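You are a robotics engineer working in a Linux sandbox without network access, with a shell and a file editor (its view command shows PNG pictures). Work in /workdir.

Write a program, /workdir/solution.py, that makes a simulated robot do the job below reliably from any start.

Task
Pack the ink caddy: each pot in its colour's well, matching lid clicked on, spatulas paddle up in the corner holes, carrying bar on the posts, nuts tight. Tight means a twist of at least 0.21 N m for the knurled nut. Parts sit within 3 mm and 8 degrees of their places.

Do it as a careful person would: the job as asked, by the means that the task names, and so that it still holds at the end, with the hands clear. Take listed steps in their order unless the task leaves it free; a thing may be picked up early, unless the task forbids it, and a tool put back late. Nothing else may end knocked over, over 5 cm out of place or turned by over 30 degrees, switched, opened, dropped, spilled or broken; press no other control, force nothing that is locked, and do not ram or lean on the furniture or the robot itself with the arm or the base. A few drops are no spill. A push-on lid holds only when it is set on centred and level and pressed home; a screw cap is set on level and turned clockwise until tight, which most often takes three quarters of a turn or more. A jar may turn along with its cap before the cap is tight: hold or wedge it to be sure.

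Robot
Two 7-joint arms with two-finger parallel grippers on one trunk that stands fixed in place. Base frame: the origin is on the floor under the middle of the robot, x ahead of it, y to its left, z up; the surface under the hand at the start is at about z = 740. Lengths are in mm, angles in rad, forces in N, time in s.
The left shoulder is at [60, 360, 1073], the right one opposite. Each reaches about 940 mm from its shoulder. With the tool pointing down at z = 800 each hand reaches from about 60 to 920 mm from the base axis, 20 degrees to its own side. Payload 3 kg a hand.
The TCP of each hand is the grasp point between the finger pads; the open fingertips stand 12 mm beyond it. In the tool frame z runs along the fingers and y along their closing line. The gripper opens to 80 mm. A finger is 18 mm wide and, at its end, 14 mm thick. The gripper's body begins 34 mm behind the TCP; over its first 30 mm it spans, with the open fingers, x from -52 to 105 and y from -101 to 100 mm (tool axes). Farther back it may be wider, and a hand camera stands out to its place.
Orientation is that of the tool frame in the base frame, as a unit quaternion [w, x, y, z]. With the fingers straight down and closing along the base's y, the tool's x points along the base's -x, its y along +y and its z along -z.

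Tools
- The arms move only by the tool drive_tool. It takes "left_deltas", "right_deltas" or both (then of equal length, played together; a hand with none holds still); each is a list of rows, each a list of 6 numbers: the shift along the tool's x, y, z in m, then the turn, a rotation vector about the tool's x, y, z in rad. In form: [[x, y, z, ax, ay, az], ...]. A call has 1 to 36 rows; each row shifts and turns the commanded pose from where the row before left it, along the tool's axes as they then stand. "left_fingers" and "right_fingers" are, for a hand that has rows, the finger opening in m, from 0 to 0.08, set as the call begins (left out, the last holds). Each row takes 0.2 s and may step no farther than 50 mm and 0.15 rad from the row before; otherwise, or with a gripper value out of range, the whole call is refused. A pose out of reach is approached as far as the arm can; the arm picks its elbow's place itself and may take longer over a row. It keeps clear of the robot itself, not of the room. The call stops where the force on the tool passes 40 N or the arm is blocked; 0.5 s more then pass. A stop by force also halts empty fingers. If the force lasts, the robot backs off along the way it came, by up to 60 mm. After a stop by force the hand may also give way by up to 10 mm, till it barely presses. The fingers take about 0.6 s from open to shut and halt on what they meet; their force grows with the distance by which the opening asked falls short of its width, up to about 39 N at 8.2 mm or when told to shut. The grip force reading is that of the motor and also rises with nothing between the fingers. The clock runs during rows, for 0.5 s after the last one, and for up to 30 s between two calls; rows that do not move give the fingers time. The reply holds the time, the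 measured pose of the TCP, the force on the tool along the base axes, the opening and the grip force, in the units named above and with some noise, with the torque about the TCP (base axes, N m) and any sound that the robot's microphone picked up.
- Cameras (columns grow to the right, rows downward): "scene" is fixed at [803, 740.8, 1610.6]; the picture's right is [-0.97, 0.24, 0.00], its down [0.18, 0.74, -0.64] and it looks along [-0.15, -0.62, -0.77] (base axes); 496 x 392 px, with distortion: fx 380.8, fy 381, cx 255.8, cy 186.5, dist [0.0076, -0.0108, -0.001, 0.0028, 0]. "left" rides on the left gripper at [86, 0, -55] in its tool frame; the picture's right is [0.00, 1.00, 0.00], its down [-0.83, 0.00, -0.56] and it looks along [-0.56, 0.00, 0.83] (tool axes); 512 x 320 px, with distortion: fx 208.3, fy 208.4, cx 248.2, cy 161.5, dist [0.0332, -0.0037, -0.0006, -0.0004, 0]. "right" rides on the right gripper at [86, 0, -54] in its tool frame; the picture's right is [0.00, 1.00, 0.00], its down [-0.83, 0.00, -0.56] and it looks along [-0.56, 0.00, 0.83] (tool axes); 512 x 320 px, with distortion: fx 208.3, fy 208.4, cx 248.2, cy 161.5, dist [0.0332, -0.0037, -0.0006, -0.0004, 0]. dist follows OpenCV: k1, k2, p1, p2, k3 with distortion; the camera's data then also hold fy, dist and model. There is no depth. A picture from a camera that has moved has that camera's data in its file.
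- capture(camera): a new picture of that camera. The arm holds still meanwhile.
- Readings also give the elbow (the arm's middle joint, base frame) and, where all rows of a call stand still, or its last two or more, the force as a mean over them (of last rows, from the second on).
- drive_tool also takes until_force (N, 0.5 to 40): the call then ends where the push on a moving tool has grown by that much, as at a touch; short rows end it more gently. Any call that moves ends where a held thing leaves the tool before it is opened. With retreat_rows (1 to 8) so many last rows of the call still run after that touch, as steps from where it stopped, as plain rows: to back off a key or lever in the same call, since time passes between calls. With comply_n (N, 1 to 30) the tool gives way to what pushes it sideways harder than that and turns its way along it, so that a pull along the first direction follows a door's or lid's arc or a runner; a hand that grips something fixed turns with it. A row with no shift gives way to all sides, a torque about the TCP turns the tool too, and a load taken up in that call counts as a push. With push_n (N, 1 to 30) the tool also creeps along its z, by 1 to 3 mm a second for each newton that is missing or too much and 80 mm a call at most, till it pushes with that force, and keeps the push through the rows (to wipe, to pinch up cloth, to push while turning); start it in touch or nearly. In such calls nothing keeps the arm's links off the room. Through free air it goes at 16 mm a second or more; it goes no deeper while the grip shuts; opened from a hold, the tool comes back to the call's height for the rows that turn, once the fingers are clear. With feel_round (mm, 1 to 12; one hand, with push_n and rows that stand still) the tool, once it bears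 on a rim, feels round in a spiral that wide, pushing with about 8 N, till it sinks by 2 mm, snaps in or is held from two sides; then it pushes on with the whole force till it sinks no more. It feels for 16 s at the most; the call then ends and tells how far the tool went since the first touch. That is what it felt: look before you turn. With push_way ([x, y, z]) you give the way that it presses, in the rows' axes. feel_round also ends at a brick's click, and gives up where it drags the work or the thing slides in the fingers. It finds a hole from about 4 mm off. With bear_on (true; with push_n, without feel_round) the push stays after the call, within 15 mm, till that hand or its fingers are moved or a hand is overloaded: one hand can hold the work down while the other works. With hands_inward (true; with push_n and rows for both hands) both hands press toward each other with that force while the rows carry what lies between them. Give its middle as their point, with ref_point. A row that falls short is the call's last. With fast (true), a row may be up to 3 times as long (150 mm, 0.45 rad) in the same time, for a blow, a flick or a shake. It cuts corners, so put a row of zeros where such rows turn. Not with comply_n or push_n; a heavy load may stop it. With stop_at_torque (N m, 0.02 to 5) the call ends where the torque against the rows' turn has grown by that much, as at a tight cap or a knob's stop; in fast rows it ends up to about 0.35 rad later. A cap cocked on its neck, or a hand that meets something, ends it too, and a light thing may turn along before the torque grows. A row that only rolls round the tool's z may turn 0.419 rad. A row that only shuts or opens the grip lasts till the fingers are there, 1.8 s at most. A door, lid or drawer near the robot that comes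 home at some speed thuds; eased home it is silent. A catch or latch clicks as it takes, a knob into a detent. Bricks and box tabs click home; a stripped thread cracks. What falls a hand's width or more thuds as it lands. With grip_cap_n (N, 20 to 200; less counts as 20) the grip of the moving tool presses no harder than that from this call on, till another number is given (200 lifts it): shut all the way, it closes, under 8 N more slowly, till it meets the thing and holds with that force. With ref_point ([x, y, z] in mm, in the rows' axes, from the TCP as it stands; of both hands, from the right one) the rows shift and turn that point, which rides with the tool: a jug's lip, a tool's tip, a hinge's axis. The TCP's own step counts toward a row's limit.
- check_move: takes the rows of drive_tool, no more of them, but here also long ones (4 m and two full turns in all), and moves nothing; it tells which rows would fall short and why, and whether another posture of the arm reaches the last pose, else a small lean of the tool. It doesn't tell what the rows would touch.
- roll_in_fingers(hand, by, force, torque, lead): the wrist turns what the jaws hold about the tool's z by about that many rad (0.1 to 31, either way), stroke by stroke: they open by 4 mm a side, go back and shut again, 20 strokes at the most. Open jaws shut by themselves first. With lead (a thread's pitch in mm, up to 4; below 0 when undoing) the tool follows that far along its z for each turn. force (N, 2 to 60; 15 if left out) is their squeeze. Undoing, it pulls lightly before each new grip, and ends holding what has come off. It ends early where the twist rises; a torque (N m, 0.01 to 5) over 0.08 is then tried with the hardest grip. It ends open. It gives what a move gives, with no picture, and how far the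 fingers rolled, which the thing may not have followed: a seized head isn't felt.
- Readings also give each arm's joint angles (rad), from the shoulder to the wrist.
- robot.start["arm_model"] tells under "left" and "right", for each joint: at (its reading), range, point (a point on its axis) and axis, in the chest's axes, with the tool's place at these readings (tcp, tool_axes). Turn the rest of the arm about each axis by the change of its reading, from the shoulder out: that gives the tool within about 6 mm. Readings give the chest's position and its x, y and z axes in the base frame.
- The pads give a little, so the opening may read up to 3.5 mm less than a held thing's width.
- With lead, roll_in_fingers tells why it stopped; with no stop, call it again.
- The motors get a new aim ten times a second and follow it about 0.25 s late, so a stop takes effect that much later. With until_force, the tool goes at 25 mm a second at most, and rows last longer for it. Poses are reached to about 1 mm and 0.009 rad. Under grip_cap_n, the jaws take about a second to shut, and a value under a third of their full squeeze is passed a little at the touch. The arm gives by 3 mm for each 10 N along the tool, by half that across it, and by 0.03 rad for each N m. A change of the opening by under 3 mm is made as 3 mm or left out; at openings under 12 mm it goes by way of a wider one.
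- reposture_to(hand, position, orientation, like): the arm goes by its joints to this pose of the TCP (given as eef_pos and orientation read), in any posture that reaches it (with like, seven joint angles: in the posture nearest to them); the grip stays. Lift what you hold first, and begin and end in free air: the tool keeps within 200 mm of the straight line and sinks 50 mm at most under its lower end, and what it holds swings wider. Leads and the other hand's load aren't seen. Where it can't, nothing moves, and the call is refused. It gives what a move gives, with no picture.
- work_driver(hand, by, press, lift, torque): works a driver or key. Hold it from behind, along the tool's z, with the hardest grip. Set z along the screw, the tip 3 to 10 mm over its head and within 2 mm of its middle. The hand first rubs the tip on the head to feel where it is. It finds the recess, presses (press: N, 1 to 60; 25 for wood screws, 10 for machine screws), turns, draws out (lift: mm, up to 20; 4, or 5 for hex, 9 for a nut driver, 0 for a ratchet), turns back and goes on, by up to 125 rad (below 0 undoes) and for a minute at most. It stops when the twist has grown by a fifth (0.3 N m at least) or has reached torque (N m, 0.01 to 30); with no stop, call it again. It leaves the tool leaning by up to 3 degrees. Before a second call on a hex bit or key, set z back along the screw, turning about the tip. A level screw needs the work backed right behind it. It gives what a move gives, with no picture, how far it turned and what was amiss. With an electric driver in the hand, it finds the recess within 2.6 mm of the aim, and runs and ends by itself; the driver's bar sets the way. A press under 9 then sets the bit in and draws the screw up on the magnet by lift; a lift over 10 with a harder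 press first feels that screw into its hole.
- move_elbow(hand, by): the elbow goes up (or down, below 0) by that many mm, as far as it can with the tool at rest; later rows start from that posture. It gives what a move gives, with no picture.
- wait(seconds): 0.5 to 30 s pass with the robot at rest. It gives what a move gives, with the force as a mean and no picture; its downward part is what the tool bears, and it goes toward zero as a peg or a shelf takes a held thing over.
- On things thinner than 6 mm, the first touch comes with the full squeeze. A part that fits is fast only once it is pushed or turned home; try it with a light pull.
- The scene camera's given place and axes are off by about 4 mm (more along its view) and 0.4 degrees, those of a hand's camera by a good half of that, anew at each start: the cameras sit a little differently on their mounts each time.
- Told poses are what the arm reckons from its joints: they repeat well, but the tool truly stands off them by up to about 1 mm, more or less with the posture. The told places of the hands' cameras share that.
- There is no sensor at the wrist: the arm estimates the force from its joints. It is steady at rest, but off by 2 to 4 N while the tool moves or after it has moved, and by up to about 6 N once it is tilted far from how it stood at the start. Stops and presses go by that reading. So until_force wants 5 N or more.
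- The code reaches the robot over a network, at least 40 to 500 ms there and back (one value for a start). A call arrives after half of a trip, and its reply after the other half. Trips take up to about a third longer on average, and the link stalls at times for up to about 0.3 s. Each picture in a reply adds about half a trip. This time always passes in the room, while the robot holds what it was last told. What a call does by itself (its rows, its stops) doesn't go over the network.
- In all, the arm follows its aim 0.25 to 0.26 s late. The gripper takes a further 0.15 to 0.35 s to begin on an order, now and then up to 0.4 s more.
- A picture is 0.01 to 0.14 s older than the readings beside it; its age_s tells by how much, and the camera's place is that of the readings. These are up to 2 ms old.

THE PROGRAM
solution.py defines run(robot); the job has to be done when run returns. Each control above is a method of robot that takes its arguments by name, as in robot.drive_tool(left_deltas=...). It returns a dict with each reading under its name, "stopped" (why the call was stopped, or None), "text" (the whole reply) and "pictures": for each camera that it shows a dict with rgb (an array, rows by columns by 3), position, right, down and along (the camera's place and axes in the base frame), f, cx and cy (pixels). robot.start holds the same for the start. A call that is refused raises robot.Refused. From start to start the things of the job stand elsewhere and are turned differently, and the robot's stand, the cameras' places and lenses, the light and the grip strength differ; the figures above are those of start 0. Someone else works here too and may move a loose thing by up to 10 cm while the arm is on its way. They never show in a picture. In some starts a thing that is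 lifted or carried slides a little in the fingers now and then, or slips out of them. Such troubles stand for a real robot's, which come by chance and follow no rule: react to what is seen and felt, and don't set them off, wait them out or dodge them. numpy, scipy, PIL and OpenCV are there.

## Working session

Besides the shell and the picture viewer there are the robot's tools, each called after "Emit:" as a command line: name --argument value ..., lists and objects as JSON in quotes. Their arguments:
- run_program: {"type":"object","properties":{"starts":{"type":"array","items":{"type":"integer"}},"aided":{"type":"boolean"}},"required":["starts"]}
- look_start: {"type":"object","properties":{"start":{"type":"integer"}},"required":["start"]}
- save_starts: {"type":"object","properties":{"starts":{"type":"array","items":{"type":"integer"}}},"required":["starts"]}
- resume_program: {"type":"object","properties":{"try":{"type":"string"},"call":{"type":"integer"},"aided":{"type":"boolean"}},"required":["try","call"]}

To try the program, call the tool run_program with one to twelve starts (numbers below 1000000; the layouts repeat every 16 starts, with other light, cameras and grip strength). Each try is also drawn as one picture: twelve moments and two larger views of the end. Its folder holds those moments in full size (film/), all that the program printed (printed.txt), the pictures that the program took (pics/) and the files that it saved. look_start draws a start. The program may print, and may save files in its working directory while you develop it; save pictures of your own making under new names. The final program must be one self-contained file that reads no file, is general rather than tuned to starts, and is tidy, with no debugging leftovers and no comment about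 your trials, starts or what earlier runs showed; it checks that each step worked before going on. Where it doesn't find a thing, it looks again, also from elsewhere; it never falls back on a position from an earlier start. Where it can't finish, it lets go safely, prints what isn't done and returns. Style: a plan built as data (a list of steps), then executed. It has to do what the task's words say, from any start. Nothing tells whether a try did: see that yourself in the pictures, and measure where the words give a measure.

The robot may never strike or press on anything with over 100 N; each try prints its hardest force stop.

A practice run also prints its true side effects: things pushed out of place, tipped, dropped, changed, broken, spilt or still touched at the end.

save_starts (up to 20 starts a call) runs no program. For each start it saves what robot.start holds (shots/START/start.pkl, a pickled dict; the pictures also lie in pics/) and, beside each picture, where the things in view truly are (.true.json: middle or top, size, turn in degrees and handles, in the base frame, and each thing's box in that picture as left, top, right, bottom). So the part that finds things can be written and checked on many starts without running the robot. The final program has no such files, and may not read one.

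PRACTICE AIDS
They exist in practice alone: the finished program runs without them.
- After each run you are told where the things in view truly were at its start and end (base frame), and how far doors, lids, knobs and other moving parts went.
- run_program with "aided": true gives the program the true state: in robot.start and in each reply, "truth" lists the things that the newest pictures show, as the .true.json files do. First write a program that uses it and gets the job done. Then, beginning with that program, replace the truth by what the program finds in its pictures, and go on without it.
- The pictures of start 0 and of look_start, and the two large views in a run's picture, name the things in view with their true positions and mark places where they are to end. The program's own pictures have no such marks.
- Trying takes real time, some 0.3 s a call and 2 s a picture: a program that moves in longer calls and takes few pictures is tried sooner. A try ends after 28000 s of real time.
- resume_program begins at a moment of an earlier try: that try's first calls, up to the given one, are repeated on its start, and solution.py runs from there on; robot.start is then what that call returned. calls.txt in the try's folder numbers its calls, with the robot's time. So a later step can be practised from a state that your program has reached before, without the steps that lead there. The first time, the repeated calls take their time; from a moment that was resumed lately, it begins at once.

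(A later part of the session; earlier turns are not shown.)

```bash
cd /workdir && ls && wc -l src/* && cat src/a_core.py
```

```text
dev
pics
runs
shots
solution.py
src
src_010
start0
view
  420 src/a_core.py
  165 src/b_arm.py
  278 src/c_sight.py
  528 src/d_job.py
 1391 total
"""Pack the ink caddy: pots, lids, spatulas, carrying bar and nuts.

Lengths are in mm and angles in rad. A pose is a 4 x 4 matrix in the base frame. Every thing
has an edge model that is fitted to the hand cameras' pictures, before it is gripped, while it
is held over its place and after it is let go.
"""
from collections import namedtuple
from contextlib import suppress
from itertools import product

import cv2
import numpy as np
from scipy.ndimage import maximum_filter
from scipy.optimize import least_squares, linear_sum_assignment
from scipy.spatial.transform import Rotation

DEG = np.pi / 180
UP = np.array([0.0, 0.0, 1.0])
inverse = np.linalg.inv
norm = np.linalg.norm


class Trouble(Exception):
    """A step did not work out."""


# ---------------------------------------------------------------- poses

def pose(at=(0, 0, 0), turn=(0, 0, 0)):
    result = np.eye(4)
    result[:3, :3] = Rotation.from_rotvec(turn).as_matrix()
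    result[:3, 3] = at
    return result


def upright(x, y, z, yaw=0.0):
    return pose((x, y, z), (0, 0, yaw))


def raised(frame, height):
    return pose((0, 0, height)) @ frame


def apply(frame, points):
    return np.asarray(points) @ frame[:3, :3].T + frame[:3, 3]


def turn_of(frame):
    return Rotation.from_matrix(frame[:3, :3]).as_rotvec()


def yaw_of(frame):
    return np.arctan2(frame[1, 0] - frame[0, 1], frame[0, 0] + frame[1, 1])


def tilt_of(frame):
    return np.arccos(np.clip(frame[2, 2], -1, 1))


def apart(one, other):
    return norm(one[:2, 3] - other[:2, 3])


def wrap(angle, period=2 * np.pi):
    return (angle + period / 2) % period - period / 2


def unit(vectors):
    return vectors / (norm(vectors, axis=-1, keepdims=True) + 1e-9)


# ---------------------------------------------------------------- shapes

Solid = namedtuple("Solid", "centre half round")


class Shape:
    """Upright boxes and cylinders with the edges that a camera sees on them."""

    def __init__(self):
        self.solids = []
        self.edges = np.zeros((0, 4, 3))  # point, tangent and the normals of its two faces

    def add_edges(self, *parts):
        self.edges = np.vstack([self.edges, np.stack(np.broadcast_arrays(*parts), axis=1)])
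        return self

    def ring(self, radius, z, at=(0, 0), face=1, wall=False):
        angles = np.linspace(0, 2 * np.pi, int(16 + radius), endpoint=False)
        out = np.column_stack([np.cos(angles), np.sin(angles), 0 * angles])
        return self.add_edges(radius * out + (*at, z), np.cross(UP, out), face * UP, wall * out)

    def cylinder(self, radius, low, high, at=(0, 0), rims=(-1, 1)):
        half = np.array([radius, radius, (high - low) / 2])
        self.solids.append(Solid(np.array([*at, (low + high) / 2]), half, True))
        for face in rims:
            self.ring(radius, high if face > 0 else low, at, face, wall=True)
        return self

    def prism(self, profile, half_x, spacing=8):
        """A convex profile, anticlockwise in y and z, drawn out along x."""
        across = np.array([1.0, 0, 0])
        corners = np.insert(np.array(profile, float), 0, 0, axis=1)
        sides = np.roll(corners, -1, axis=0) - corners
        normals = unit(np.cross(sides, across))

        def line(start, way, *faces):
            count = max(2, int(norm(way) / spacing))
            self.add_edges(start + (np.arange(count)[:, None] + 0.5) / count * way, unit(way), *faces)

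        for corner, side, normal, before in zip(corners, sides, normals, np.roll(normals, 1, axis=0)):
            line(corner - half_x * across, 2 * half_x * across, normal, before)
            for face in (across, -across):
                line(corner + half_x * face, side, normal, face)
        return self

    def block(self, half_x, half_y, low, high, at=(0, 0)):
        half = np.array([half_x, half_y, (high - low) / 2])
        self.solids.append(Solid(np.array([*at, (low + high) / 2]), half, False))
        return self

    def box(self, half_x, half_y, height):
        profile = [(-half_y, 0), (half_y, 0), (half_y, height), (-half_y, height)]
        return self.block(half_x, half_y, 0, height).prism(profile, half_x)

    def outline(self, eye):
        """Points and tangents of the edges seen from the eye, all in the shape's frame."""
        sight = unit(eye - self.edges[:, 0])
        facing = np.einsum("ijk,ik->ij", self.edges[:, 2:], sight).max(axis=1) > 0.05
        points, tangents = [self.edges[facing, 0]], [self.edges[facing, 1]]
        for centre, half, is_round in self.solids:
            way = (eye - centre)[:2]
            if is_round and norm(way) > 1.5 * half[0]:
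                heights = np.linspace(-0.8, 0.8, 2 + int(half[2] / 2.5))[:, None] * half[2] * UP
                for side in (-1, 1):
                    angle = np.arctan2(way[1], way[0]) + side * np.arccos(half[0] / norm(way))
                    points.append(centre + heights + half * (np.cos(angle), np.sin(angle), 0))
                    tangents.append(np.tile(UP, (len(heights), 1)))
        points, tangents = np.vstack(points), np.vstack(tangents)
        seen = ~self.hides(points, eye, -0.5)
        return points[seen], tangents[seen]

    def hides(self, points, eye, grown):
        """Whether the lines from the points to the eye pass through the shape."""
        hidden = np.zeros(len(points), bool)
        way = eye - points + 1e-7
        for centre, half, is_round in self.solids:
            start, size = points - centre, half + grown
            ends = np.sort([(-size - start) / way, (size - start) / way], axis=0)
            first, last = ends[0].max(axis=1).clip(0), ends[1].min(axis=1).clip(None, 1)
            hit = first < last
            if is_round:
                nearest = -(start * way)[:, :2].sum(axis=1) / (way[:, :2] ** 2).sum(axis=1)
                nearest = np.clip(nearest, first, last)[:, None]
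                hit &= norm((start + nearest * way)[:, :2], axis=1) < size[0]
            hidden |= hit
        return hidden

    def distance(self, points):
        """Distance of points from the shape, below zero inside it."""
        result = np.full(points.shape[:-1], np.inf)
        for centre, half, is_round in self.solids:
            out = np.abs(points - centre) - half
            if is_round:
                out[..., 0] = norm((points - centre)[..., :2], axis=-1) - half[0]
                out = out[..., ::2]
            result = np.minimum(result, norm(out.clip(0), axis=-1) + out.max(axis=-1).clip(None, 0))
        return result

    def top(self):
        """The edges that face upward."""
        return self.edges[self.edges[:, 2:, 2].max(axis=1) > 0.5]


TABLE_Z = 740.0
BOARD_HALF, BOARD_HEIGHT = (165.0, 450.0), 12.0
BOARD_Z = TABLE_Z + BOARD_HEIGHT
DECK, FLOOR, SHOULDER, STUD_TIP = 24.0, 6.0, 92.0, 114.0  # heights in the caddy
WELLS = [(x, y) for x in (-36.0, 44.0) for y in (-74.0, 0.0, 74.0)]
HOLES = [(x, y) for x in (-62.0, 62.0) for y in (-136.0, 136.0)]
POSTS = [(0.0, 136.0), (0.0, -136.0)]


def caddy_shape():
    shape = Shape().box(88, 155, DECK)
    for well in WELLS:
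        shape.ring(31.5, DECK, well).ring(25, DECK, well)
    for hole in HOLES:
        shape.ring(6.8, DECK, hole)
    for post in POSTS:
        shape.cylinder(8, DECK, SHOULDER, post, rims=(1,))
        shape.cylinder(4, SHOULDER, STUD_TIP, post, rims=())
    return shape


def spatula_shape():
    profile = [(4.5, 70), (9, 82), (9, 112), (6, 116), (-6, 116), (-9, 112), (-9, 82), (-4.5, 70)]
    handle = Shape().cylinder(6, 1, 68, rims=(-1,))
    return handle.block(2, 4.5, 68, 116).block(2, 9, 82, 112).prism(profile, 2, spacing=2)


CADDY = caddy_shape()
BOARD = Shape().box(*BOARD_HALF, BOARD_HEIGHT)
POT = (Shape().cylinder(24, 1, 49.4, rims=(-1,)).ring(23.5, 50, wall=True).ring(22, 50)
       .ring(24.2, 20.3, face=0, wall=True).ring(24.2, 35.3, face=0, wall=True))
LID = Shape().cylinder(27, 0.4, 12.6)
NUT = Shape().cylinder(14.8, 5, 16).cylinder(9, 0, 5, rims=(-1,)).ring(4.1, 16).ring(4.1, 0, face=-1)
REST = Shape().box(15, 6, 8)
STAND = Shape().cylinder(12.5, 0, 18)
SPATULA = spatula_shape()
STOOD_SPATULA = spatula_shape().cylinder(12.5, 0, 18)
BAR = Shape().box(12, 152, 11).ring(5, 11, POSTS[0]).ring(5, 11, POSTS[1])


# ---------------------------------------------------------------- pictures

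def edge_field(colours):
    """The directions of a picture's edges, as vectors of the doubled angle."""
    tone = cv2.GaussianBlur(np.log(colours + 30), (0, 0), 0.7)
    down, right = np.gradient(tone, axis=(0, 1))
    doubled = np.dstack([(right ** 2 - down ** 2).sum(axis=2), (-2 * down * right).sum(axis=2)])
    return doubled / ((down ** 2 + right ** 2).sum(axis=2, keepdims=True) + 0.002)


class View:
    """A picture with its camera; mount corrects the camera's told pose."""

    def __init__(self, picture, mount=np.eye(4)):
        self.told = pose(picture["position"])
        axes = np.column_stack([picture["right"], picture["down"], picture["along"]])
        self.told[:3, :3] = Rotation.from_matrix(axes).as_matrix()
        self.focal = np.array([picture["f"], picture.get("fy", picture["f"])])
        self.centre = np.array([picture["cx"], picture["cy"]])
        self.dist = picture.get("dist", [0] * 5)
        self.rgb = np.asarray(picture["rgb"], np.float32)
        self.free = np.zeros(self.rgb.shape[:2], np.float32)
        self.free[4:-4, 4:-4] = 1
        self.field = edge_field(self.rgb)
        self.set_mount(mount)

    def set_mount(self, mount):
        self.camera = self.told @ mount
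        self.eye = self.camera[:3, 3]

    def pixels(self, points):
        local = (points - self.eye) @ self.camera[:3, :3]
        depth = np.maximum(local[..., 2], 1e-3)
        x, y = (local[..., 0] / depth).clip(-5, 5), (local[..., 1] / depth).clip(-5, 5)
        k1, k2, p1, p2, k3 = self.dist
        r2 = np.minimum(x * x + y * y, 3)
        gain = 1 + r2 * (k1 + r2 * (k2 + r2 * k3))
        bent = [x * gain + 2 * p1 * x * y + p2 * (r2 + 2 * x * x),
                y * gain + 2 * p2 * x * y + p1 * (r2 + 2 * y * y)]
        return np.stack(bent, axis=-1) * self.focal + self.centre

    def cover(self, points, margin):
        """Marks the part of the picture that these points enclose as hidden."""
        hull = cv2.convexHull(np.round(self.pixels(points)).astype(np.int32))
        cv2.fillConvexPoly(self.free, hull, 0)
        cv2.polylines(self.free, [hull], True, 0, 2 * margin)

    @staticmethod
    def sample(image, pixels, method=cv2.INTER_LINEAR):
        grid = pixels.reshape(len(pixels), -1, 2).astype(np.float32)
        return cv2.remap(image, grid, None, method).reshape(pixels.shape[:-1] + image.shape[2:])

    def shows(self, points, others=()):
        """Which of the points are in the picture and not hidden by the other things."""
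        if not len(points):
            return np.zeros(0, bool)
        seen = self.sample(self.free, self.pixels(points)) > 0.99
        for other in others:
            back = inverse(other.pose)
            seen &= ~other.shape.hides(apply(back, points), apply(back, self.eye), other.halo)
        return seen

    def outline(self, shape, frame, others=()):
        points, tangents = shape.outline(apply(inverse(frame), self.eye))
        points, tangents = apply(frame, points), tangents @ frame[:3, :3].T
        seen = self.shows(points, others)
        return points[seen], tangents[seen]

    def find_edges(self, points, tangents, reach):
        """For model points: the picture's normal, how far along it an edge lies, how clear it is."""
        pixels = self.pixels(points)
        along = unit(self.pixels(points + 0.3 * tangents) - pixels)
        normal = along[:, ::-1] * (1, -1)
        steps = np.arange(-reach - 1, reach + 1.01, 0.5)
        grid = (pixels[:, None, None] + steps[:, None, None] * normal[:, None, None]
                + np.array([-1.2, 0, 1.2])[:, None] * along[:, None, None])
        patch = self.sample(self.rgb, grid, cv2.INTER_CUBIC)
        profile = patch.mean(axis=2)
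        slope = norm(profile[:, 2:] - profile[:, :-2], axis=2)
        askew = norm(patch[:, 2:-2, 2] - patch[:, 2:-2, 0], axis=2) / 2.4
        before, here, after, steps = slope[:, :-2], slope[:, 1:-1], slope[:, 2:], steps[2:-2]
        contrast = (here - 1.5 * askew).clip(0) / (profile[:, 2:-2].mean(axis=2) + 40)
        clear = contrast / (contrast + 0.04) * ((here >= before) & (here > after))
        best = np.arange(len(points)), (clear * np.exp(-0.5 * (steps / reach) ** 2)).argmax(axis=1)
        bend = np.minimum(before[best] - 2 * here[best] + after[best], -1e-6)
        offset = steps[best[1]] + 0.25 * np.clip((before[best] - after[best]) / bend, -1, 1)
        return normal, offset, clear[best]


Fit = namedtuple("Fit", "pose support count")


def fit(shape, guess, views, leeway, others=(), axes=None, reaches=(4, 3, 2, 1.5, 1.5)):
    """Moves a shape from a guess until its edges lie on the pictures' edges.

    leeway says how far it may be expected to shift along and turn about the axes.
    """
    axes = pose(guess[:3, 3]) if axes is None else axes
    leeway, change = np.array(leeway, float), np.zeros(6)
    frame, agreement = guess, np.zeros(0)
    for reach in reaches:
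        rows, offsets, weights = [], [], []
        for view in views:
            points, tangents = view.outline(shape, frame, others)
            if len(points) < 6:
                continue
            normal, offset, clear = view.find_edges(points, tangents, reach)
            moved = view.pixels(points[:, None] + 0.1 * axes[:3, :3].T) - view.pixels(points)[:, None]
            slope = np.einsum("ijk,ik->ij", moved, normal) / 0.1
            rows.append(np.hstack([slope, np.cross(apply(inverse(axes), points), slope)]) * leeway)
            offsets.append(offset)
            weights.append(clear)
        if not rows:
            return Fit(guess, 0.0, 0)
        rows, offsets, weights = np.vstack(rows), np.hstack(offsets), np.hstack(weights)
        step = np.zeros(6)
        for width in (0.7, 0.5, 0.35, 0.3):
            trust = weights / (1 + ((offsets - rows @ step) / (width * reach)) ** 2) ** 2
            step = np.linalg.solve(rows.T * trust @ rows + np.eye(6), rows.T * trust @ offsets - change)
        change += step
        frame = axes @ pose(*np.split(change * leeway, 2)) @ inverse(axes) @ guess
        agreement = weights * np.exp(-0.5 * ((offsets - rows @ step) / 0.7) ** 2)
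    return Fit(frame, agreement.sum() / (len(agreement) + 4), len(agreement))


def lattice(*spans):
    """All shifts along x, y and z, each given as (how far, in what steps)."""
    ticks = [np.arange(-far, far + 0.01, step) for far, step in spans]
    return np.stack(np.meshgrid(*ticks), axis=-1).reshape(-1, 3)


def search(shape, guesses, shifts, views, others=(), count=2):
    """The shifted guesses that agree best with the pictures' edges."""
    ranked = []
    for guess in guesses:
        total, seen = np.zeros(len(shifts)), 4
        for view in views:
            points, tangents = view.outline(shape, guess, others)
            if len(points):
                right, down = unit(view.pixels(points + 0.3 * tangents) - view.pixels(points)).T
                doubled = np.column_stack([down ** 2 - right ** 2, 2 * down * right])
                field = view.sample(view.field, view.pixels(points + shifts[:, None]))
                total, seen = total + (field * doubled).sum(axis=(1, 2)), seen + len(points)
        ranked.append((total.max() / seen, pose(shifts[total.argmax()]) @ guess))
    return [frame for _, frame in sorted(ranked, key=lambda entry: -entry[0])[:count]]


class Chart:
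    """Pictures laid onto level planes, to search an area for outlines."""

    def __init__(self, views, middle, half, cell=1.5):
        self.views, self.cell = views, cell
        ticks = [np.arange(m - h, m + h, cell) for m, h in zip(middle, half)]
        self.grid = np.stack(np.meshgrid(*ticks, indexing="ij"), axis=-1)
        self.fields = {}

    def layers(self, z):
        """For each picture its colours on the plane and how much they count."""
        points = np.dstack([self.grid, np.full(self.grid.shape[:2], z)])
        for view in self.views:
            pixels = view.pixels(points)
            free = cv2.erode(view.sample(view.free, pixels), np.ones((3, 3))) > 0.99
            sharp = (view.eye[2] - z) / norm(points - view.eye, axis=2) ** 3 * view.focal.prod()
            yield view.sample(view.rgb, pixels), (free * sharp.clip(0, 1)).astype(np.float32)

    def field(self, z):
        if z not in self.fields:
            total, weight = 0, 0.02
            for colours, counts in self.layers(z):
                total = total + counts[..., None] * edge_field(colours)
                weight = weight + counts[..., None]
            self.fields[z] = (total / weight).astype(np.float32)
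        return self.fields[z]

    def peaks(self, score, count, spacing):
        tops = np.argwhere(score == maximum_filter(score, 2 * int(spacing / self.cell) + 1))
        return [tuple(top) for top in tops[np.argsort(-score[tuple(tops.T)])[:count]]]

    def ochre_spots(self, z, radius, count):
        """Places at this height that look more ochre than their surroundings."""
        total, weight = 0, 0.02
        for colours, counts in self.layers(z):
            tone = np.log(colours + 10)
            total = total + counts * (tone[..., :2].mean(axis=2) - tone[..., 2]).clip(0.2, 1.0)
            weight = weight + counts
        fine, wide = (cv2.GaussianBlur(total / weight, (0, 0), size * radius / self.cell)
                      for size in (0.4, 1.2))
        return [self.grid[top] for top in self.peaks(fine - wide, count, 15) if (fine - wide)[top] > 0.05]

    def match(self, edges, z, count=1, yaws=(0.0,), spacing=12):
        """The poses, with their feet at z, at which these edges fit best, and how well."""
        half = int(norm(edges[:, 0, :2], axis=1).max() / self.cell) + 2
        scores = np.zeros((len(yaws),) + self.grid.shape[:2], np.float32)
        for score, yaw in zip(scores, yaws):
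            for height in np.unique(edges[:, 0, 2]):
                level = edges[edges[:, 0, 2] == height]
                cells = np.round(apply(upright(0, 0, 0, yaw), level[:, 0])[:, :2] / self.cell)
                angle = 2 * (np.arctan2(level[:, 1, 1], level[:, 1, 0]) + yaw)
                for channel, wave in enumerate((np.cos, np.sin)):
                    kernel = np.zeros((2 * half + 1, 2 * half + 1), np.float32)
                    np.add.at(kernel, tuple(cells.astype(int).T + half), wave(angle) / len(edges))
                    score += cv2.filter2D(self.field(z + height)[..., channel], -1, kernel,
                                          borderType=cv2.BORDER_CONSTANT)
        best, which = scores.max(axis=0), scores.argmax(axis=0)
        return [(upright(*self.grid[top], z, yaws[which[top]]), best[top])
                for top in self.peaks(best, count, spacing)]
```

```bash
cd /workdir && cat src/b_arm.py && cat dev/build.sh && cat dev/hook.py
```

```text
# ---------------------------------------------------------------- arms

FINGERS_DOWN = np.diag([-1.0, 1.0, -1.0, 1.0])
WRIST_REACH = 712.0
TRAVEL_Z = BOARD_Z + 160


def tool_pose(at, yaw, lean=0.0, roll=0.0):
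    """The tool pointing down; a lean above zero tips its camera's side up."""
    return upright(*at, yaw) @ pose(turn=(roll, 0, 0)) @ pose(turn=(0, lean, 0)) @ FINGERS_DOWN


def heading(tool):
    return yaw_of(tool @ FINGERS_DOWN)


def slab(x_from, x_to, y_from, y_to, z):
    ticks = [np.linspace(a, b, 2 + int(abs(b - a) / 7)) for a, b in ((x_from, x_to), (y_from, y_to))]
    return np.stack(np.meshgrid(*ticks, z), axis=-1).reshape(-1, 3)


def finger_points(opening):
    """Points on the finger at the tool's +y."""
    levels = ((12, 9, 14), (-9, 9, 15), (-20, 10, 21), (-30, 11, 27))
    return np.vstack([slab(-x, x, opening / 2, opening / 2 + y, z) for z, x, y in levels])


HAND_BODY = np.vstack([slab(-12, 12, -90, 90, -34), slab(-17, 17, -101, 101, -50),
                       slab(-52, -20, -27, 27, -46), slab(72, 108, -24, 24, -50),
                       slab(20, 108, -24, 24, -70), slab(-24, 24, -101, 101, -80),
                       slab(-55, 55, -55, 55, -100)])


def hand_points(opening):
    finger = finger_points(opening)
    return np.vstack([finger, finger * (1, -1, 1), HAND_BODY])


class Arm:
    """One arm with its gripper and camera.

    lens is the camera's told pose on the tool; offset shifts the readings so that they agree
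    with the newest picture.
    """

    def __init__(self, robot, side):
        self.robot, self.side = robot, side
        self.outward = 1 if side == "left" else -1
        start = robot.start
        self.shoulder = np.add(start["chest position"], start["arm_model"][side]["point"][0])
        self.mount, self.lens, self.offset = np.eye(4), None, np.zeros(3)
        self.clicked = False
        self.read(start)
        self.resting = tool_pose((400, 560 * self.outward, 1050), 30 * DEG * self.outward)

    def read(self, reply):
        w, x, y, z = reply[f"{self.side}_orientation"]
        turn = Rotation.from_quat([x, y, z, w]).as_rotvec()
        self.tool = pose(reply[f"{self.side}_eef_pos"] + self.offset, turn)
        self.opening = reply[f"{self.side}_opening"]
        self.clicked |= "snap" in reply["text"] or "click" in reply["text"]
        return reply

    def look(self):
        view = View(self.robot.capture(camera=self.side)["pictures"][self.side], self.mount)
        if self.lens is not None:
            change = (view.told @ inverse(self.lens) - self.tool)[:3, 3]
            self.tool, self.offset = pose(change) @ self.tool, self.offset + change
        for way in (1, -1):
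            finger = finger_points(self.opening) * (1, way, 1)
            view.cover(apply(self.tool, finger), 3)
            view.cover(apply(self.tool, np.vstack([finger[-8:], finger[-8:] + (10, 0, -15)])), 6)
        return view

    def bearing(self, at):
        return np.arctan2(at[1] - self.shoulder[1], at[0] - self.shoulder[0])

    def twist(self, tool):
        """The wrist's roll from the middle of its range."""
        return wrap(heading(tool) - self.bearing(tool[:3, 3]) + 45 * DEG * self.outward)

    def spare_reach(self, tool):
        """By how much the arm could reach farther, below zero where it can't take this pose."""
        axis = tool[:3, 2]
        flange = tool[:3, 3] - 207 * axis - self.shoulder
        wrist = flange - 88 * unit(flange - (flange @ axis) * axis)
        return min(WRIST_REACH - norm(wrist), 3 * (150 - abs(self.twist(tool)) / DEG))

    def between(self, start, end, fractions):
        """Poses on the straight way, with the wrist rolling the way round that it can."""
        turn = (self.twist(end) + self.bearing(end[:3, 3])
                - self.twist(start) - self.bearing(start[:3, 3]))
        change = wrap(heading(end) - heading(start))
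        change += 2 * np.pi * np.round((turn - change) / (2 * np.pi))
        leans = [turn_of(upright(0, 0, 0, -heading(tool)) @ tool @ FINGERS_DOWN) for tool in (start, end)]
        return [upright(*(start[:3, 3] * (1 - f) + end[:3, 3] * f), heading(start) + change * f)
                @ pose(turn=leans[0] * (1 - f) + leans[1] * f) @ FINGERS_DOWN for f in fractions]

    def drive(self, *goals, step=48.0, opening=None, **options):
        """Moves straight through the goals, halting at each; returns the last reply."""
        path = [self.tool]
        for goal in goals:
            halfway = self.between(path[-1], goal, [0.5])[0]
            turn = 2 * norm(turn_of(inverse(path[-1]) @ halfway))
            count = int(max(norm(goal[:3, 3] - path[-1][:3, 3]) / step, turn / 0.135)) + 1
            strides = np.cumsum([0.5] + [1] * (count - 1) + [0.5] if count > 1 else [1])
            path += self.between(path[-1], goal, strides / count) + [goal]
        moves = [inverse(a) @ b for a, b in zip(path, path[1:-1])]
        rows = [np.round([*m[:3, 3] / 1000, *turn_of(m)], 7).tolist() for m in moves] or [[0.0] * 6]
        if opening is not None:
            options[f"{self.side}_fingers"] = float(min(opening, 80)) / 1000
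        for first in range(0, len(rows), 36):
            options[f"{self.side}_deltas"] = rows[first:first + 36]
            reply = self.read(self.robot.drive_tool(**options))
            if reply["stopped"]:
                break
        return reply

    def move(self, *goals, within=2.5, **options):
        """Moves through the goals and makes sure that the tool ends at the last one."""
        for _ in range(3):
            reply = self.drive(*goals, **options)
            if reply["stopped"]:
                raise Trouble(f"the {self.side} arm was stopped: {reply['stopped']}")
            error = inverse(self.tool) @ goals[-1]
            if norm(error[:3, 3]) < within and norm(turn_of(error)) < 0.012 * within:
                return
            goals, options = goals[-1:], {}
        if norm(error[:3, 3]) > within + 2 or norm(turn_of(error)) > 0.05:
            raise Trouble(f"the {self.side} arm does not reach its pose")

    def travel(self, goal, height=TRAVEL_Z, **options):
        """Goes up to the height, across and down to the goal."""
        corners = [raised(end, height - end[2, 3]) for end in (self.tool, goal) if end[2, 3] < height - 1]
        self.move(*corners, goal, **options)

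    def lower(self, depth, force=7.0, step=4.5):
        """Goes straight down; returns whether it touched something on the way."""
        return bool(self.drive(raised(self.tool, -depth), step=step, until_force=force)["stopped"])

    def feel_round(self, radius):
        """Presses down and circles until what the hand holds sinks in."""
        self.drive(push_n=9, feel_round=radius, push_way=(-UP @ self.tool[:3, :3]).tolist())

    def shut(self):
        self.drive(opening=0, grip_cap_n=60)

    def roll(self, by, **options):
        """Turns what the fingers hold; returns why that stopped early, if it did."""
        return self.read(self.robot.roll_in_fingers(hand=self.side, by=by, **options))["stopped"] or ""

    def park(self):
        if apart(self.tool, self.resting) > 20:
            self.travel(self.resting, within=10)

    def viewpoint(self, target, twist, distance):
        """A pose within reach from which the camera has the target in the middle of its view."""
        target = np.array(target, float)
        outward = (target - self.shoulder) * (1, 1, 0)
        way = unit(distance * UP - unit(outward) * max(0, norm(outward) - 720))
        yaw = self.bearing(target) + twist - 45 * DEG * self.outward
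        tilt = unit(np.cross(UP, way)) * np.arccos(min(way[2], 1))
        return pose(target + way * distance / way[2], tilt) @ tool_pose((0, 0, 0), yaw, 6 * DEG)
#!/bin/bash
# build.sh [skip tuple | final]
cd /workdir
cat src/[a-z]_*.py > solution.py
if [ "$1" != final ]; then echo "SKIP = ${1:-()}" >> solution.py; cat dev/hook.py >> solution.py; fi
python3 -c "exec(open('solution.py').read())" && wc -l solution.py


# ======== development hooks
import pickle as _pickle, time as _time, traceback as _tb
np.set_printoptions(precision=1, suppress=True, linewidth=220)
_trace = []; REPLAY = False
def _say(*a):
    _trace.append(' '.join(str(x) for x in a))
def _P(f):
    if f is None: return 'None'
    return f"[{f[0,3]:.1f} {f[1,3]:.1f} {f[2,3]:.1f} y{yaw_of(f)/DEG:.1f} t{tilt_of(f)/DEG:.1f}]"
class _Tap:
    def __init__(s, robot):
        s.robot = robot; s.start = robot.start; s.Refused = robot.Refused; s.log = [('start', {}, robot.start)]; s.t = robot.start['t']; s.t0 = _time.time()
    def __getattr__(s, name):
        def call(**kw):
            r = getattr(s.robot, name)(**kw); s.log.append((name, kw, r))
            if name != 'capture' and name != 'check_move':
                s.t = r['t']; h = kw.get('hand') or ('left' if 'left_deltas' in kw else 'right')
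                extra = [l for l in r['text'].split('\n') if not l.startswith(('stops so far', 'left_', 'right_', 't:', 'chest', 'truth', 'left joints', 'right joints'))]
                opts = ' '.join(f"{k.split('_')[-1]}={v:.3g}" for k, v in kw.items() if 'deltas' not in k and k not in ('hand', 'push_way'))
                w, x, y, z = r[h + '_orientation']; T = pose(r[h + '_eef_pos'], Rotation.from_quat([x, y, z, w]).as_rotvec()) @ FINGERS_DOWN
                _say(f"    #{len(s.log)-1} t{r['t']:.0f} {h[0]} n{len(kw.get(h+'_deltas', []))} {_P(T)} F{r[h+'_contact_force']} o{r[h+'_opening']} {opts} {' '.join(extra).replace('; the commanded pose now lies on the row' + chr(39) + 's line, as far along as the tool got', '')[:260]}")
            else:
                _say(f"    #{len(s.log)-1} {name} {kw.get('camera', '')}")
            return r
        return call
def _wrap(cls, name, before=None, after=None):
    f = getattr(cls, name)
    def g(self, *a, **k):
        if before: _say(before(self, *a, **k))
        r = f(self, *a, **k)
        if after: _say(after(self, r, *a, **k))
        return r
    setattr(cls, name, g)
_fit = fit; _fits = []
def fit(*a, **k):
    r = _fit(*a, **k); _fits.append(r); del _fits[:-5]; return r
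def _init(self, *a):
    Exception.__init__(self, *a); _say('!! TROUBLE', *a)
Trouble.__init__ = _init
for _n in ('lay_aside', 'seat', 'click_on', 'screw_on'):
    _wrap(Packer, _n, before=lambda s, t, p, n=_n: f"== {n} {t} {_P(t.pose)}")
_wrap(Packer, 'hunt', before=lambda s: f"  hunt {[str(t) for t in s.bench.missing()]}", after=lambda s, r: f"  hunted {[str(t) for t in s.bench.missing()]}")
_wrap(Packer, 'recover', before=lambda s: "  recover")
_wrap(Packer, 'survey', after=lambda s, r: f"caddy {_P(s.bench.caddy.pose)} board {_P(s.bench.board.pose)} " + ' '.join(f"{t} {_P(t.pose)}" for t in s.bench.things))
_wrap(Packer, 'pick', before=lambda s, t, g: f"  pick {t} {g.arm.side} cost {g.cost:.1f} {g.way[0].middle} {g.way[1:]} {_P(g.tool @ FINGERS_DOWN)}")
_wrap(Packer, 'set_down', before=lambda s, p: f"  set_down {_P(p.frame)}")
_wrap(Packer, 'insert', after=lambda s, r, p: f"  inserted d{(s.arm.tool @ s.grip)[:3,3] - r[:3,3]}")
_wrap(Packer, 'confirm', after=lambda s, r, t, p: f"  confirmed")
_mg = Packer.measure_grip
def _measure_grip(s, v):
    g = s.grip
    try: _mg(s, v)
    finally:
        d = s.grip @ inverse(g); _say(f"  grip {s.held} d{d[:3,3]} r{turn_of(d)/DEG} foot{s.grip[:3,3]} s", *[f"{f.support:.2f}" for f in _fits[-4:]], _fits[-1].count)
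Packer.measure_grip = _measure_grip
_wrap(Bench, 'measure_caddy', after=lambda s, r, v: f"  caddy {r} {_P(_fits[-1].pose)} s{_fits[-1].support:.2f} n{_fits[-1].count}")
_ms = Bench.measure
def _measure(s, t, guesses, views, span=5.0):
    r = _ms(s, t, guesses, views, span)
    if t.pose is not None: _say(f"  measure {t} {_P(r.pose)} d{r.pose[:3,3] - guesses[0][:3,3]} s{r.support:.2f} n{r.count}")
    elif r.support > 0.7 * t.kind.sure: _say(f"  spot {t.kind.name} {_P(r.pose)} s{r.support:.2f} n{r.count}")
    return r
Bench.measure = _measure
_wrap(Thing, 'lose', before=lambda t: f"!! LOST {t} {_P(t.pose)}")
if SKIP:
    _plan = Packer.plan
    Packer.plan = lambda s: [x for x in _plan(s) if x.stage not in SKIP]
_run = run
def run(robot):
    global _tap
    _tap = _Tap(robot)
    try:
        _run(_tap)
    except Exception:
        _say(_tb.format_exc()); print(_tb.format_exc()[-500:])
    finally:
        print('real', round(_time.time() - _tap.t0), 'cpu', round(_time.process_time()), 'troubles', sum(l.startswith('!!') for l in _trace))
        if not REPLAY:
            open('trace.txt', 'w').write('\n'.join(_trace) + '\n')
            slim = [(n, kw, {**r, 'pictures': {c: {k: v for k, v in p.items() if k != 'rgb'} for c, p in r.get('pictures', {}).items()}}) for n, kw, r in _tap.log]
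            _pickle.dump(slim, open('log.pkl', 'wb'))
```

```bash
cd /workdir && cat src/c_sight.py
```

```text
# ---------------------------------------------------------------- the things and where they are

# A hold's middle is given with the thing turned by one of the yaws, so that x leads away from the
# camera and y is the closing line; the TCP stays above that middle by the lift.
Hold = namedtuple("Hold", "cost middle yaws width lift")
# sure: the support from which a fit counts; tilts: how it may be tilted when it is put aside;
# rolls: how far the closing line may be askew. Yaws, tilts and rolls are in degrees.
Kind = namedtuple("Kind", "name shape holds round sure tilts rolls",
                  defaults=[(0, 8, -8, 16, -16, 30, -30), (0,)])
ALL_ROUND = range(0, 360, 10)
POTS = Kind("pot", POT, (Hold(0, (0, 0, 41), ALL_ROUND, 48, 0),), True, 0.36)
LIDS = Kind("lid", LID, (Hold(0, (0, 0, 6.5), ALL_ROUND, 54, 8),), True, 0.42)
NUTS = Kind("nut", NUT, (Hold(0, (0, 0, 10.5), ALL_ROUND, 29, 4.5),), True, 0.38)
SPATULAS = Kind("spatula", SPATULA, (
    *(Hold(0, (0, 0, 97), (yaw,), 4 if yaw % 180 else 18, 5) for yaw in range(0, 360, 90)),
    *(Hold(15, (0, 0, 56), (yaw,), 12, 6) for yaw in range(0, 360, 30))), False, 0.28, (90, -90))
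BARS = Kind("carrying bar", BAR, tuple(
    Hold(abs(x + 62) / 4, (x, 0, 5.5), (yaw,), 24, 8.9)
    for x in (-62, -78, -124, 0) for yaw in (90, 270)), False, 0.45,
    (0, 7, -7, 14, -14, 20, -20), (0, 9, -9, 14, -14, 19, -19))
COLOURS = {"red": (155, 45, 42), "yellow": (170, 135, 22), "blue": (50, 72, 130),
           "green": (42, 100, 54), "black": (38, 36, 35), "pink": (165, 85, 115)}
PAINT = {POTS: [Shape().ring(14, 49), Shape().ring(24, 28, face=0, wall=True)],
         LIDS: [Shape().ring(16, 13)]}
WELL_PAINT = [Shape().ring(28.2, DECK)]


class Thing:
    """Something on the table. Its pose is None as long as it has to be looked for."""

    halo = 1.0

    def __init__(self, shape, frame=None, kind=None, colour=None):
        self.shape, self.pose, self.kind, self.colour = shape, frame, kind, colour
        self.packed, self.last_seen = False, None

    def __str__(self):
        return " ".join(filter(None, (self.colour, self.kind.name)))

    def lose(self):
        self.last_seen, self.pose, self.packed = self.pose[:3, 3], None, False

    def distance(self, points):
        return self.shape.distance(apply(inverse(self.pose), points))


def middle_of(shape, frame):
    points = apply(frame, shape.edges[:, 0])
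    return (points.max(axis=0) + points.min(axis=0)) / 2


def lowest(shape, frame):
    return apply(frame, shape.edges[:, 0])[:, 2].min()


def settled(shape, frame, at, floor):
    """The shape, turned as in the frame, with its middle over a place and its foot on a floor."""
    return pose((*(at - middle_of(shape, frame)[:2]), floor - lowest(shape, frame))) @ frame


def untwisted(frame):
    """A round thing's pose without a turn about its own axis, and upright if it nearly is."""
    if tilt_of(frame) < 0.08:
        return pose(frame[:3, 3])
    return upright(*frame[:3, 3], np.arctan2(frame[1, 2], frame[0, 2])) @ pose(turn=(0, tilt_of(frame), 0))


def nearest_views(views, at, count=4):
    ends = np.array([at, at + 20 * UP])
    return sorted((view for view in views if view.shows(ends).all()),
                  key=lambda view: norm(view.eye - at))[:count]


def tint(rgb):
    """The hue as a vector that is short for grey, and that gloss changes little."""
    chroma = rgb - np.mean(rgb)
    return chroma / (norm(chroma) + 0.1 * np.mean(rgb) + 4)


def colour_misfit(names, views, frame, paint):
    """How unlike each named colour the painted rings of a thing look."""
    misfits = []
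    for ring in paint:
        points = apply(frame, ring.edges[:, 0])
        normals = ring.edges[:, 2:].sum(axis=1) @ frame[:3, :3].T
        samples = []
        for view in nearest_views(views, points.mean(axis=0), 5):
            seen = view.shows(points) & ((normals * unit(view.eye - points)).sum(axis=1) > 0.3)
            if seen.sum() > 2:
                samples.append(np.median(view.sample(view.rgb, view.pixels(points[seen])), axis=0))
        if samples:
            shade = tint(np.median(samples, axis=0))
            misfits.append([norm(shade - tint(np.array(COLOURS[name]))) for name in names])
    return np.mean(misfits, axis=0) if misfits else np.ones(len(names))


def find_caddy(view, middle, half, yaws):
    guess = Chart([view], middle, half, 3).match(CADDY.top(), BOARD_Z, yaws=yaws)[0][0]
    return fit(CADDY, guess, [view], (6, 6, 4, 0.01, 0.01, 0.04), reaches=(6, 4, 3, 2, 1.5, 1.5))


def calibrate(views, caddy):
    """How a hand's camera sits on its mount, and the caddy's pose, from views of the caddy."""
    sights = []
    for view in views:
        found = find_caddy(view, caddy[:2, 3], (200, 200), [yaw_of(caddy)])
        if found.support > 0.4 and apart(found.pose, caddy) < 20:
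            points = view.outline(CADDY, found.pose)[0]
            sights.append((view, apply(inverse(found.pose), points), view.pixels(points)))
    if len(sights) < 3:
        raise Trouble("the caddy is not seen from enough sides")

    def poses(x):
        return pose(3 * x[:3], 0.005 * x[3:6]), caddy @ upright(*(x[6:] * (30, 30, 0.3, 0.05)))

    def misses(x):
        mount, frame = poses(x)
        parts = [x]
        for view, points, pixels in sights:
            view.set_mount(mount)
            miss = view.pixels(apply(frame, points)) - pixels
            parts.append(8 * miss.ravel() / np.sqrt(len(points)))
        return np.hstack(parts)

    solution = least_squares(misses, np.zeros(10))
    if solution.cost > 40:
        raise Trouble("the views of the caddy disagree")
    return poses(solution.x)


class Bench:
    """What is known of the table: the board, the caddy, the fixtures and the loose things."""

    def __init__(self):
        self.board, self.caddy, self.fixtures = Thing(BOARD), Thing(CADDY), []
        self.things = [Thing(kind.shape, None, kind, colour) for kind in (POTS, LIDS) for colour in COLOURS]
        self.things += [Thing(kind.shape, None, kind) for kind in [BARS] + 2 * [NUTS] + 4 * [SPATULAS]]

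    def all_of(self, kind):
        return [thing for thing in self.things if thing.kind is kind]

    def missing(self):
        return [thing for thing in self.things if thing.pose is None]

    def lost(self):
        """The missing things that have not been looked for since they were last seen."""
        return [thing for thing in self.missing() if thing.last_seen is not None]

    def around(self, at, radius, but=None):
        """The caddy, fixtures and things that come within about the radius of a place."""
        return [thing for thing in [self.caddy] + self.fixtures + self.things
                if thing is not but and thing.pose is not None
                and thing.distance(np.array([[at[0], at[1], thing.pose[2, 3]]]))[0] < radius]

    def floor_gap(self, points):
        return np.minimum(self.board.distance(points), points[..., 2] - TABLE_Z)

    def floors(self, at):
        """The heights on which something at this place can stand."""
        outside = (np.abs(apply(inverse(self.board.pose), (*at[:2], 0))[:2]) - BOARD_HALF).max()
        return [z for z, possible in ((BOARD_Z, outside < 8), (TABLE_Z, outside > -8)) if possible]

    def clearance(self, points, but=None):
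        """For each set of points, the room to the nearest thing."""
        flat = points.reshape(-1, 3)
        middle, span = (flat.max(axis=0) + flat.min(axis=0)) / 2, norm(np.ptp(flat, axis=0)[:2]) / 2
        room = np.full(points.shape[:-2], 20.0)
        for thing in self.around(middle, span + 20, but):
            room = np.minimum(room, thing.distance(points).min(axis=-1))
        return room

    def move_caddy(self, frame):
        for thing in self.things:
            if thing.packed:
                thing.pose = frame @ inverse(self.caddy.pose) @ thing.pose
        self.caddy.pose = frame

    def measure_caddy(self, view):
        """Updates the caddy from one picture; returns whether it is seen near where it was."""
        others = self.around(self.caddy.pose[:3, 3], 260, self.caddy)
        for shifts in (lattice((0, 1), (0, 1), (0, 1)), lattice((15, 2.5), (15, 2.5), (0, 1))):
            guess = upright(*self.caddy.pose[:2, 3], BOARD_Z, yaw_of(self.caddy.pose))
            guess = search(CADDY, [guess], shifts, [view], others)[0]
            found = fit(CADDY, guess, [view], (2, 2, 0.5, 0.001, 0.001, 0.01), others)
            if found.support > 0.4 and found.count > 40:
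                self.move_caddy(found.pose)
                return True
        return False

    def measure(self, thing, guesses, views, span=5.0):
        """The best fit of a thing that rests near one of the guesses."""
        kind, at = thing.kind, middle_of(thing.shape, guesses[0])
        views = nearest_views(views, at)
        others = self.around(at, 90, thing)
        fits = []
        for guess in search(kind.shape, guesses, lattice((span, 1.25), (span, 1.25), (0, 1)), views, others,
                            count=1 + len(guesses) // 12):
            sway = 0.15 if tilt_of(guess) > 0.1 else 0.004
            leeway = (2, 2, 0.4, sway, sway, {SPATULAS: 0.3, BARS: 0.03}.get(kind, sway))
            foot = guess[:3, 3] if tilt_of(guess) < 0.1 else middle_of(kind.shape, guess)
            fits.append(fit(kind.shape, guess, views, leeway, others, pose(foot)))
        best = max(fits, key=lambda found: found.support)
        return best._replace(pose=untwisted(best.pose)) if kind.round else best

    def candidates(self, kind, chart):
        """Groups of poses, each for one place that may hold a thing of this kind."""
        if kind in (POTS, LIDS, BARS):
            yaws = np.arange(0, 180, 2) * DEG if kind is BARS else [0.0]
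            for z in (BOARD_Z, TABLE_Z) + (BOARD_Z + 8,) * (kind is BARS):
                for frame, score in chart.match(kind.shape.top(), z, 14, yaws):
                    if score > 0.45 and (kind is BARS or z in self.floors(frame[:2, 3])):
                        yield [frame]
            return
        for at in chart.ochre_spots(BOARD_Z + 8, 14, 30):
            if kind is SPATULAS:
                yield [upright(*at, BOARD_Z, yaw * DEG) for yaw in range(0, 180, 30)]
            else:
                turns = [upright(0, 0, 0, yaw * DEG) @ pose(turn=(0, tilt * DEG, 0))
                         for tilt in (0, 25, 45, 90, 180) for yaw in range(0, 360 if tilt % 180 else 1, 30)]
                yield [settled(NUT, turn, at, z) for z in self.floors(at) for turn in turns]

    def is_vacant(self, shape, frame):
        at = middle_of(shape, frame)
        return all(thing in self.fixtures and shape is not NUT or thing.distance(at[None])[0] > 6
                   and thing.distance(np.array([[*at[:2], thing.pose[2, 3] + 6]]))[0] > 6
                   for thing in self.around(at, 30))

    def spot(self, kind, chart):
        """Gives the missing things of a kind the poses that the chart shows for them."""
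        missing = [thing for thing in self.all_of(kind) if thing.pose is None]
        fits = [self.measure(missing[0], group, chart.views, 7.5)
                for group in self.candidates(kind, chart) if self.is_vacant(kind.shape, group[0])]
        frames = []
        for found in sorted(fits, key=lambda found: -found.support):
            if found.support > kind.sure and all(apart(found.pose, frame) > 22 for frame in frames):
                frames.append(found.pose)
        frames = frames[:len(missing)]
        costs = np.zeros((len(frames), len(missing)))
        if kind in PAINT:
            for row, frame in zip(costs, frames):
                row += colour_misfit([thing.colour for thing in missing], chart.views, frame, PAINT[kind])
        for row, column in zip(*linear_sum_assignment(costs)):
            if costs[row, column] < 0.6:
                missing[column].pose = frames[row]
                self.note_fixtures(missing[column])

    def note_fixtures(self, thing):
        """Adds the stand that a spatula is found in, or the rests under the bar."""
        frame = upright(*thing.pose[:2, 3], BOARD_Z, yaw_of(thing.pose))
        found = []
        if thing.kind is SPATULAS and tilt_of(thing.pose) < 0.2:
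            found = [Thing(STAND, frame)]
        if thing.kind is BARS and abs(thing.pose[2, 3] - BOARD_Z - 8) < 3:
            found = [Thing(REST, frame @ pose((0, y, 0))) for y in (-96, 96)]
        self.fixtures += [new for new in found if all(apart(new.pose, old.pose) > 8 for old in self.fixtures)]

    def check(self, views, at, radius, but=None):
        """Measures the loose things that these pictures show near a place, or marks them lost."""
        for thing in self.around(at, radius, but):
            if thing.kind and not thing.packed:
                middle = middle_of(thing.shape, thing.pose)
                others = self.around(middle, 90, thing)
                clear = [view for view in views if norm(view.eye - middle) < 380
                         and view.shows(apply(thing.pose, thing.shape.top()[:, 0]), others).mean() > 0.7]
                if clear:
                    found = self.measure(thing, [thing.pose], clear)
                    if found.support > 0.8 * thing.kind.sure:
                        thing.pose = found.pose
                    elif found.count:
                        thing.lose()

    def take_stock(self, views, middle, half):
        chart = Chart(views, middle[:2], half)
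        for kind in (POTS, LIDS, BARS, SPATULAS, NUTS):
            if any(thing.kind is kind for thing in self.missing()):
                self.spot(kind, chart)
```

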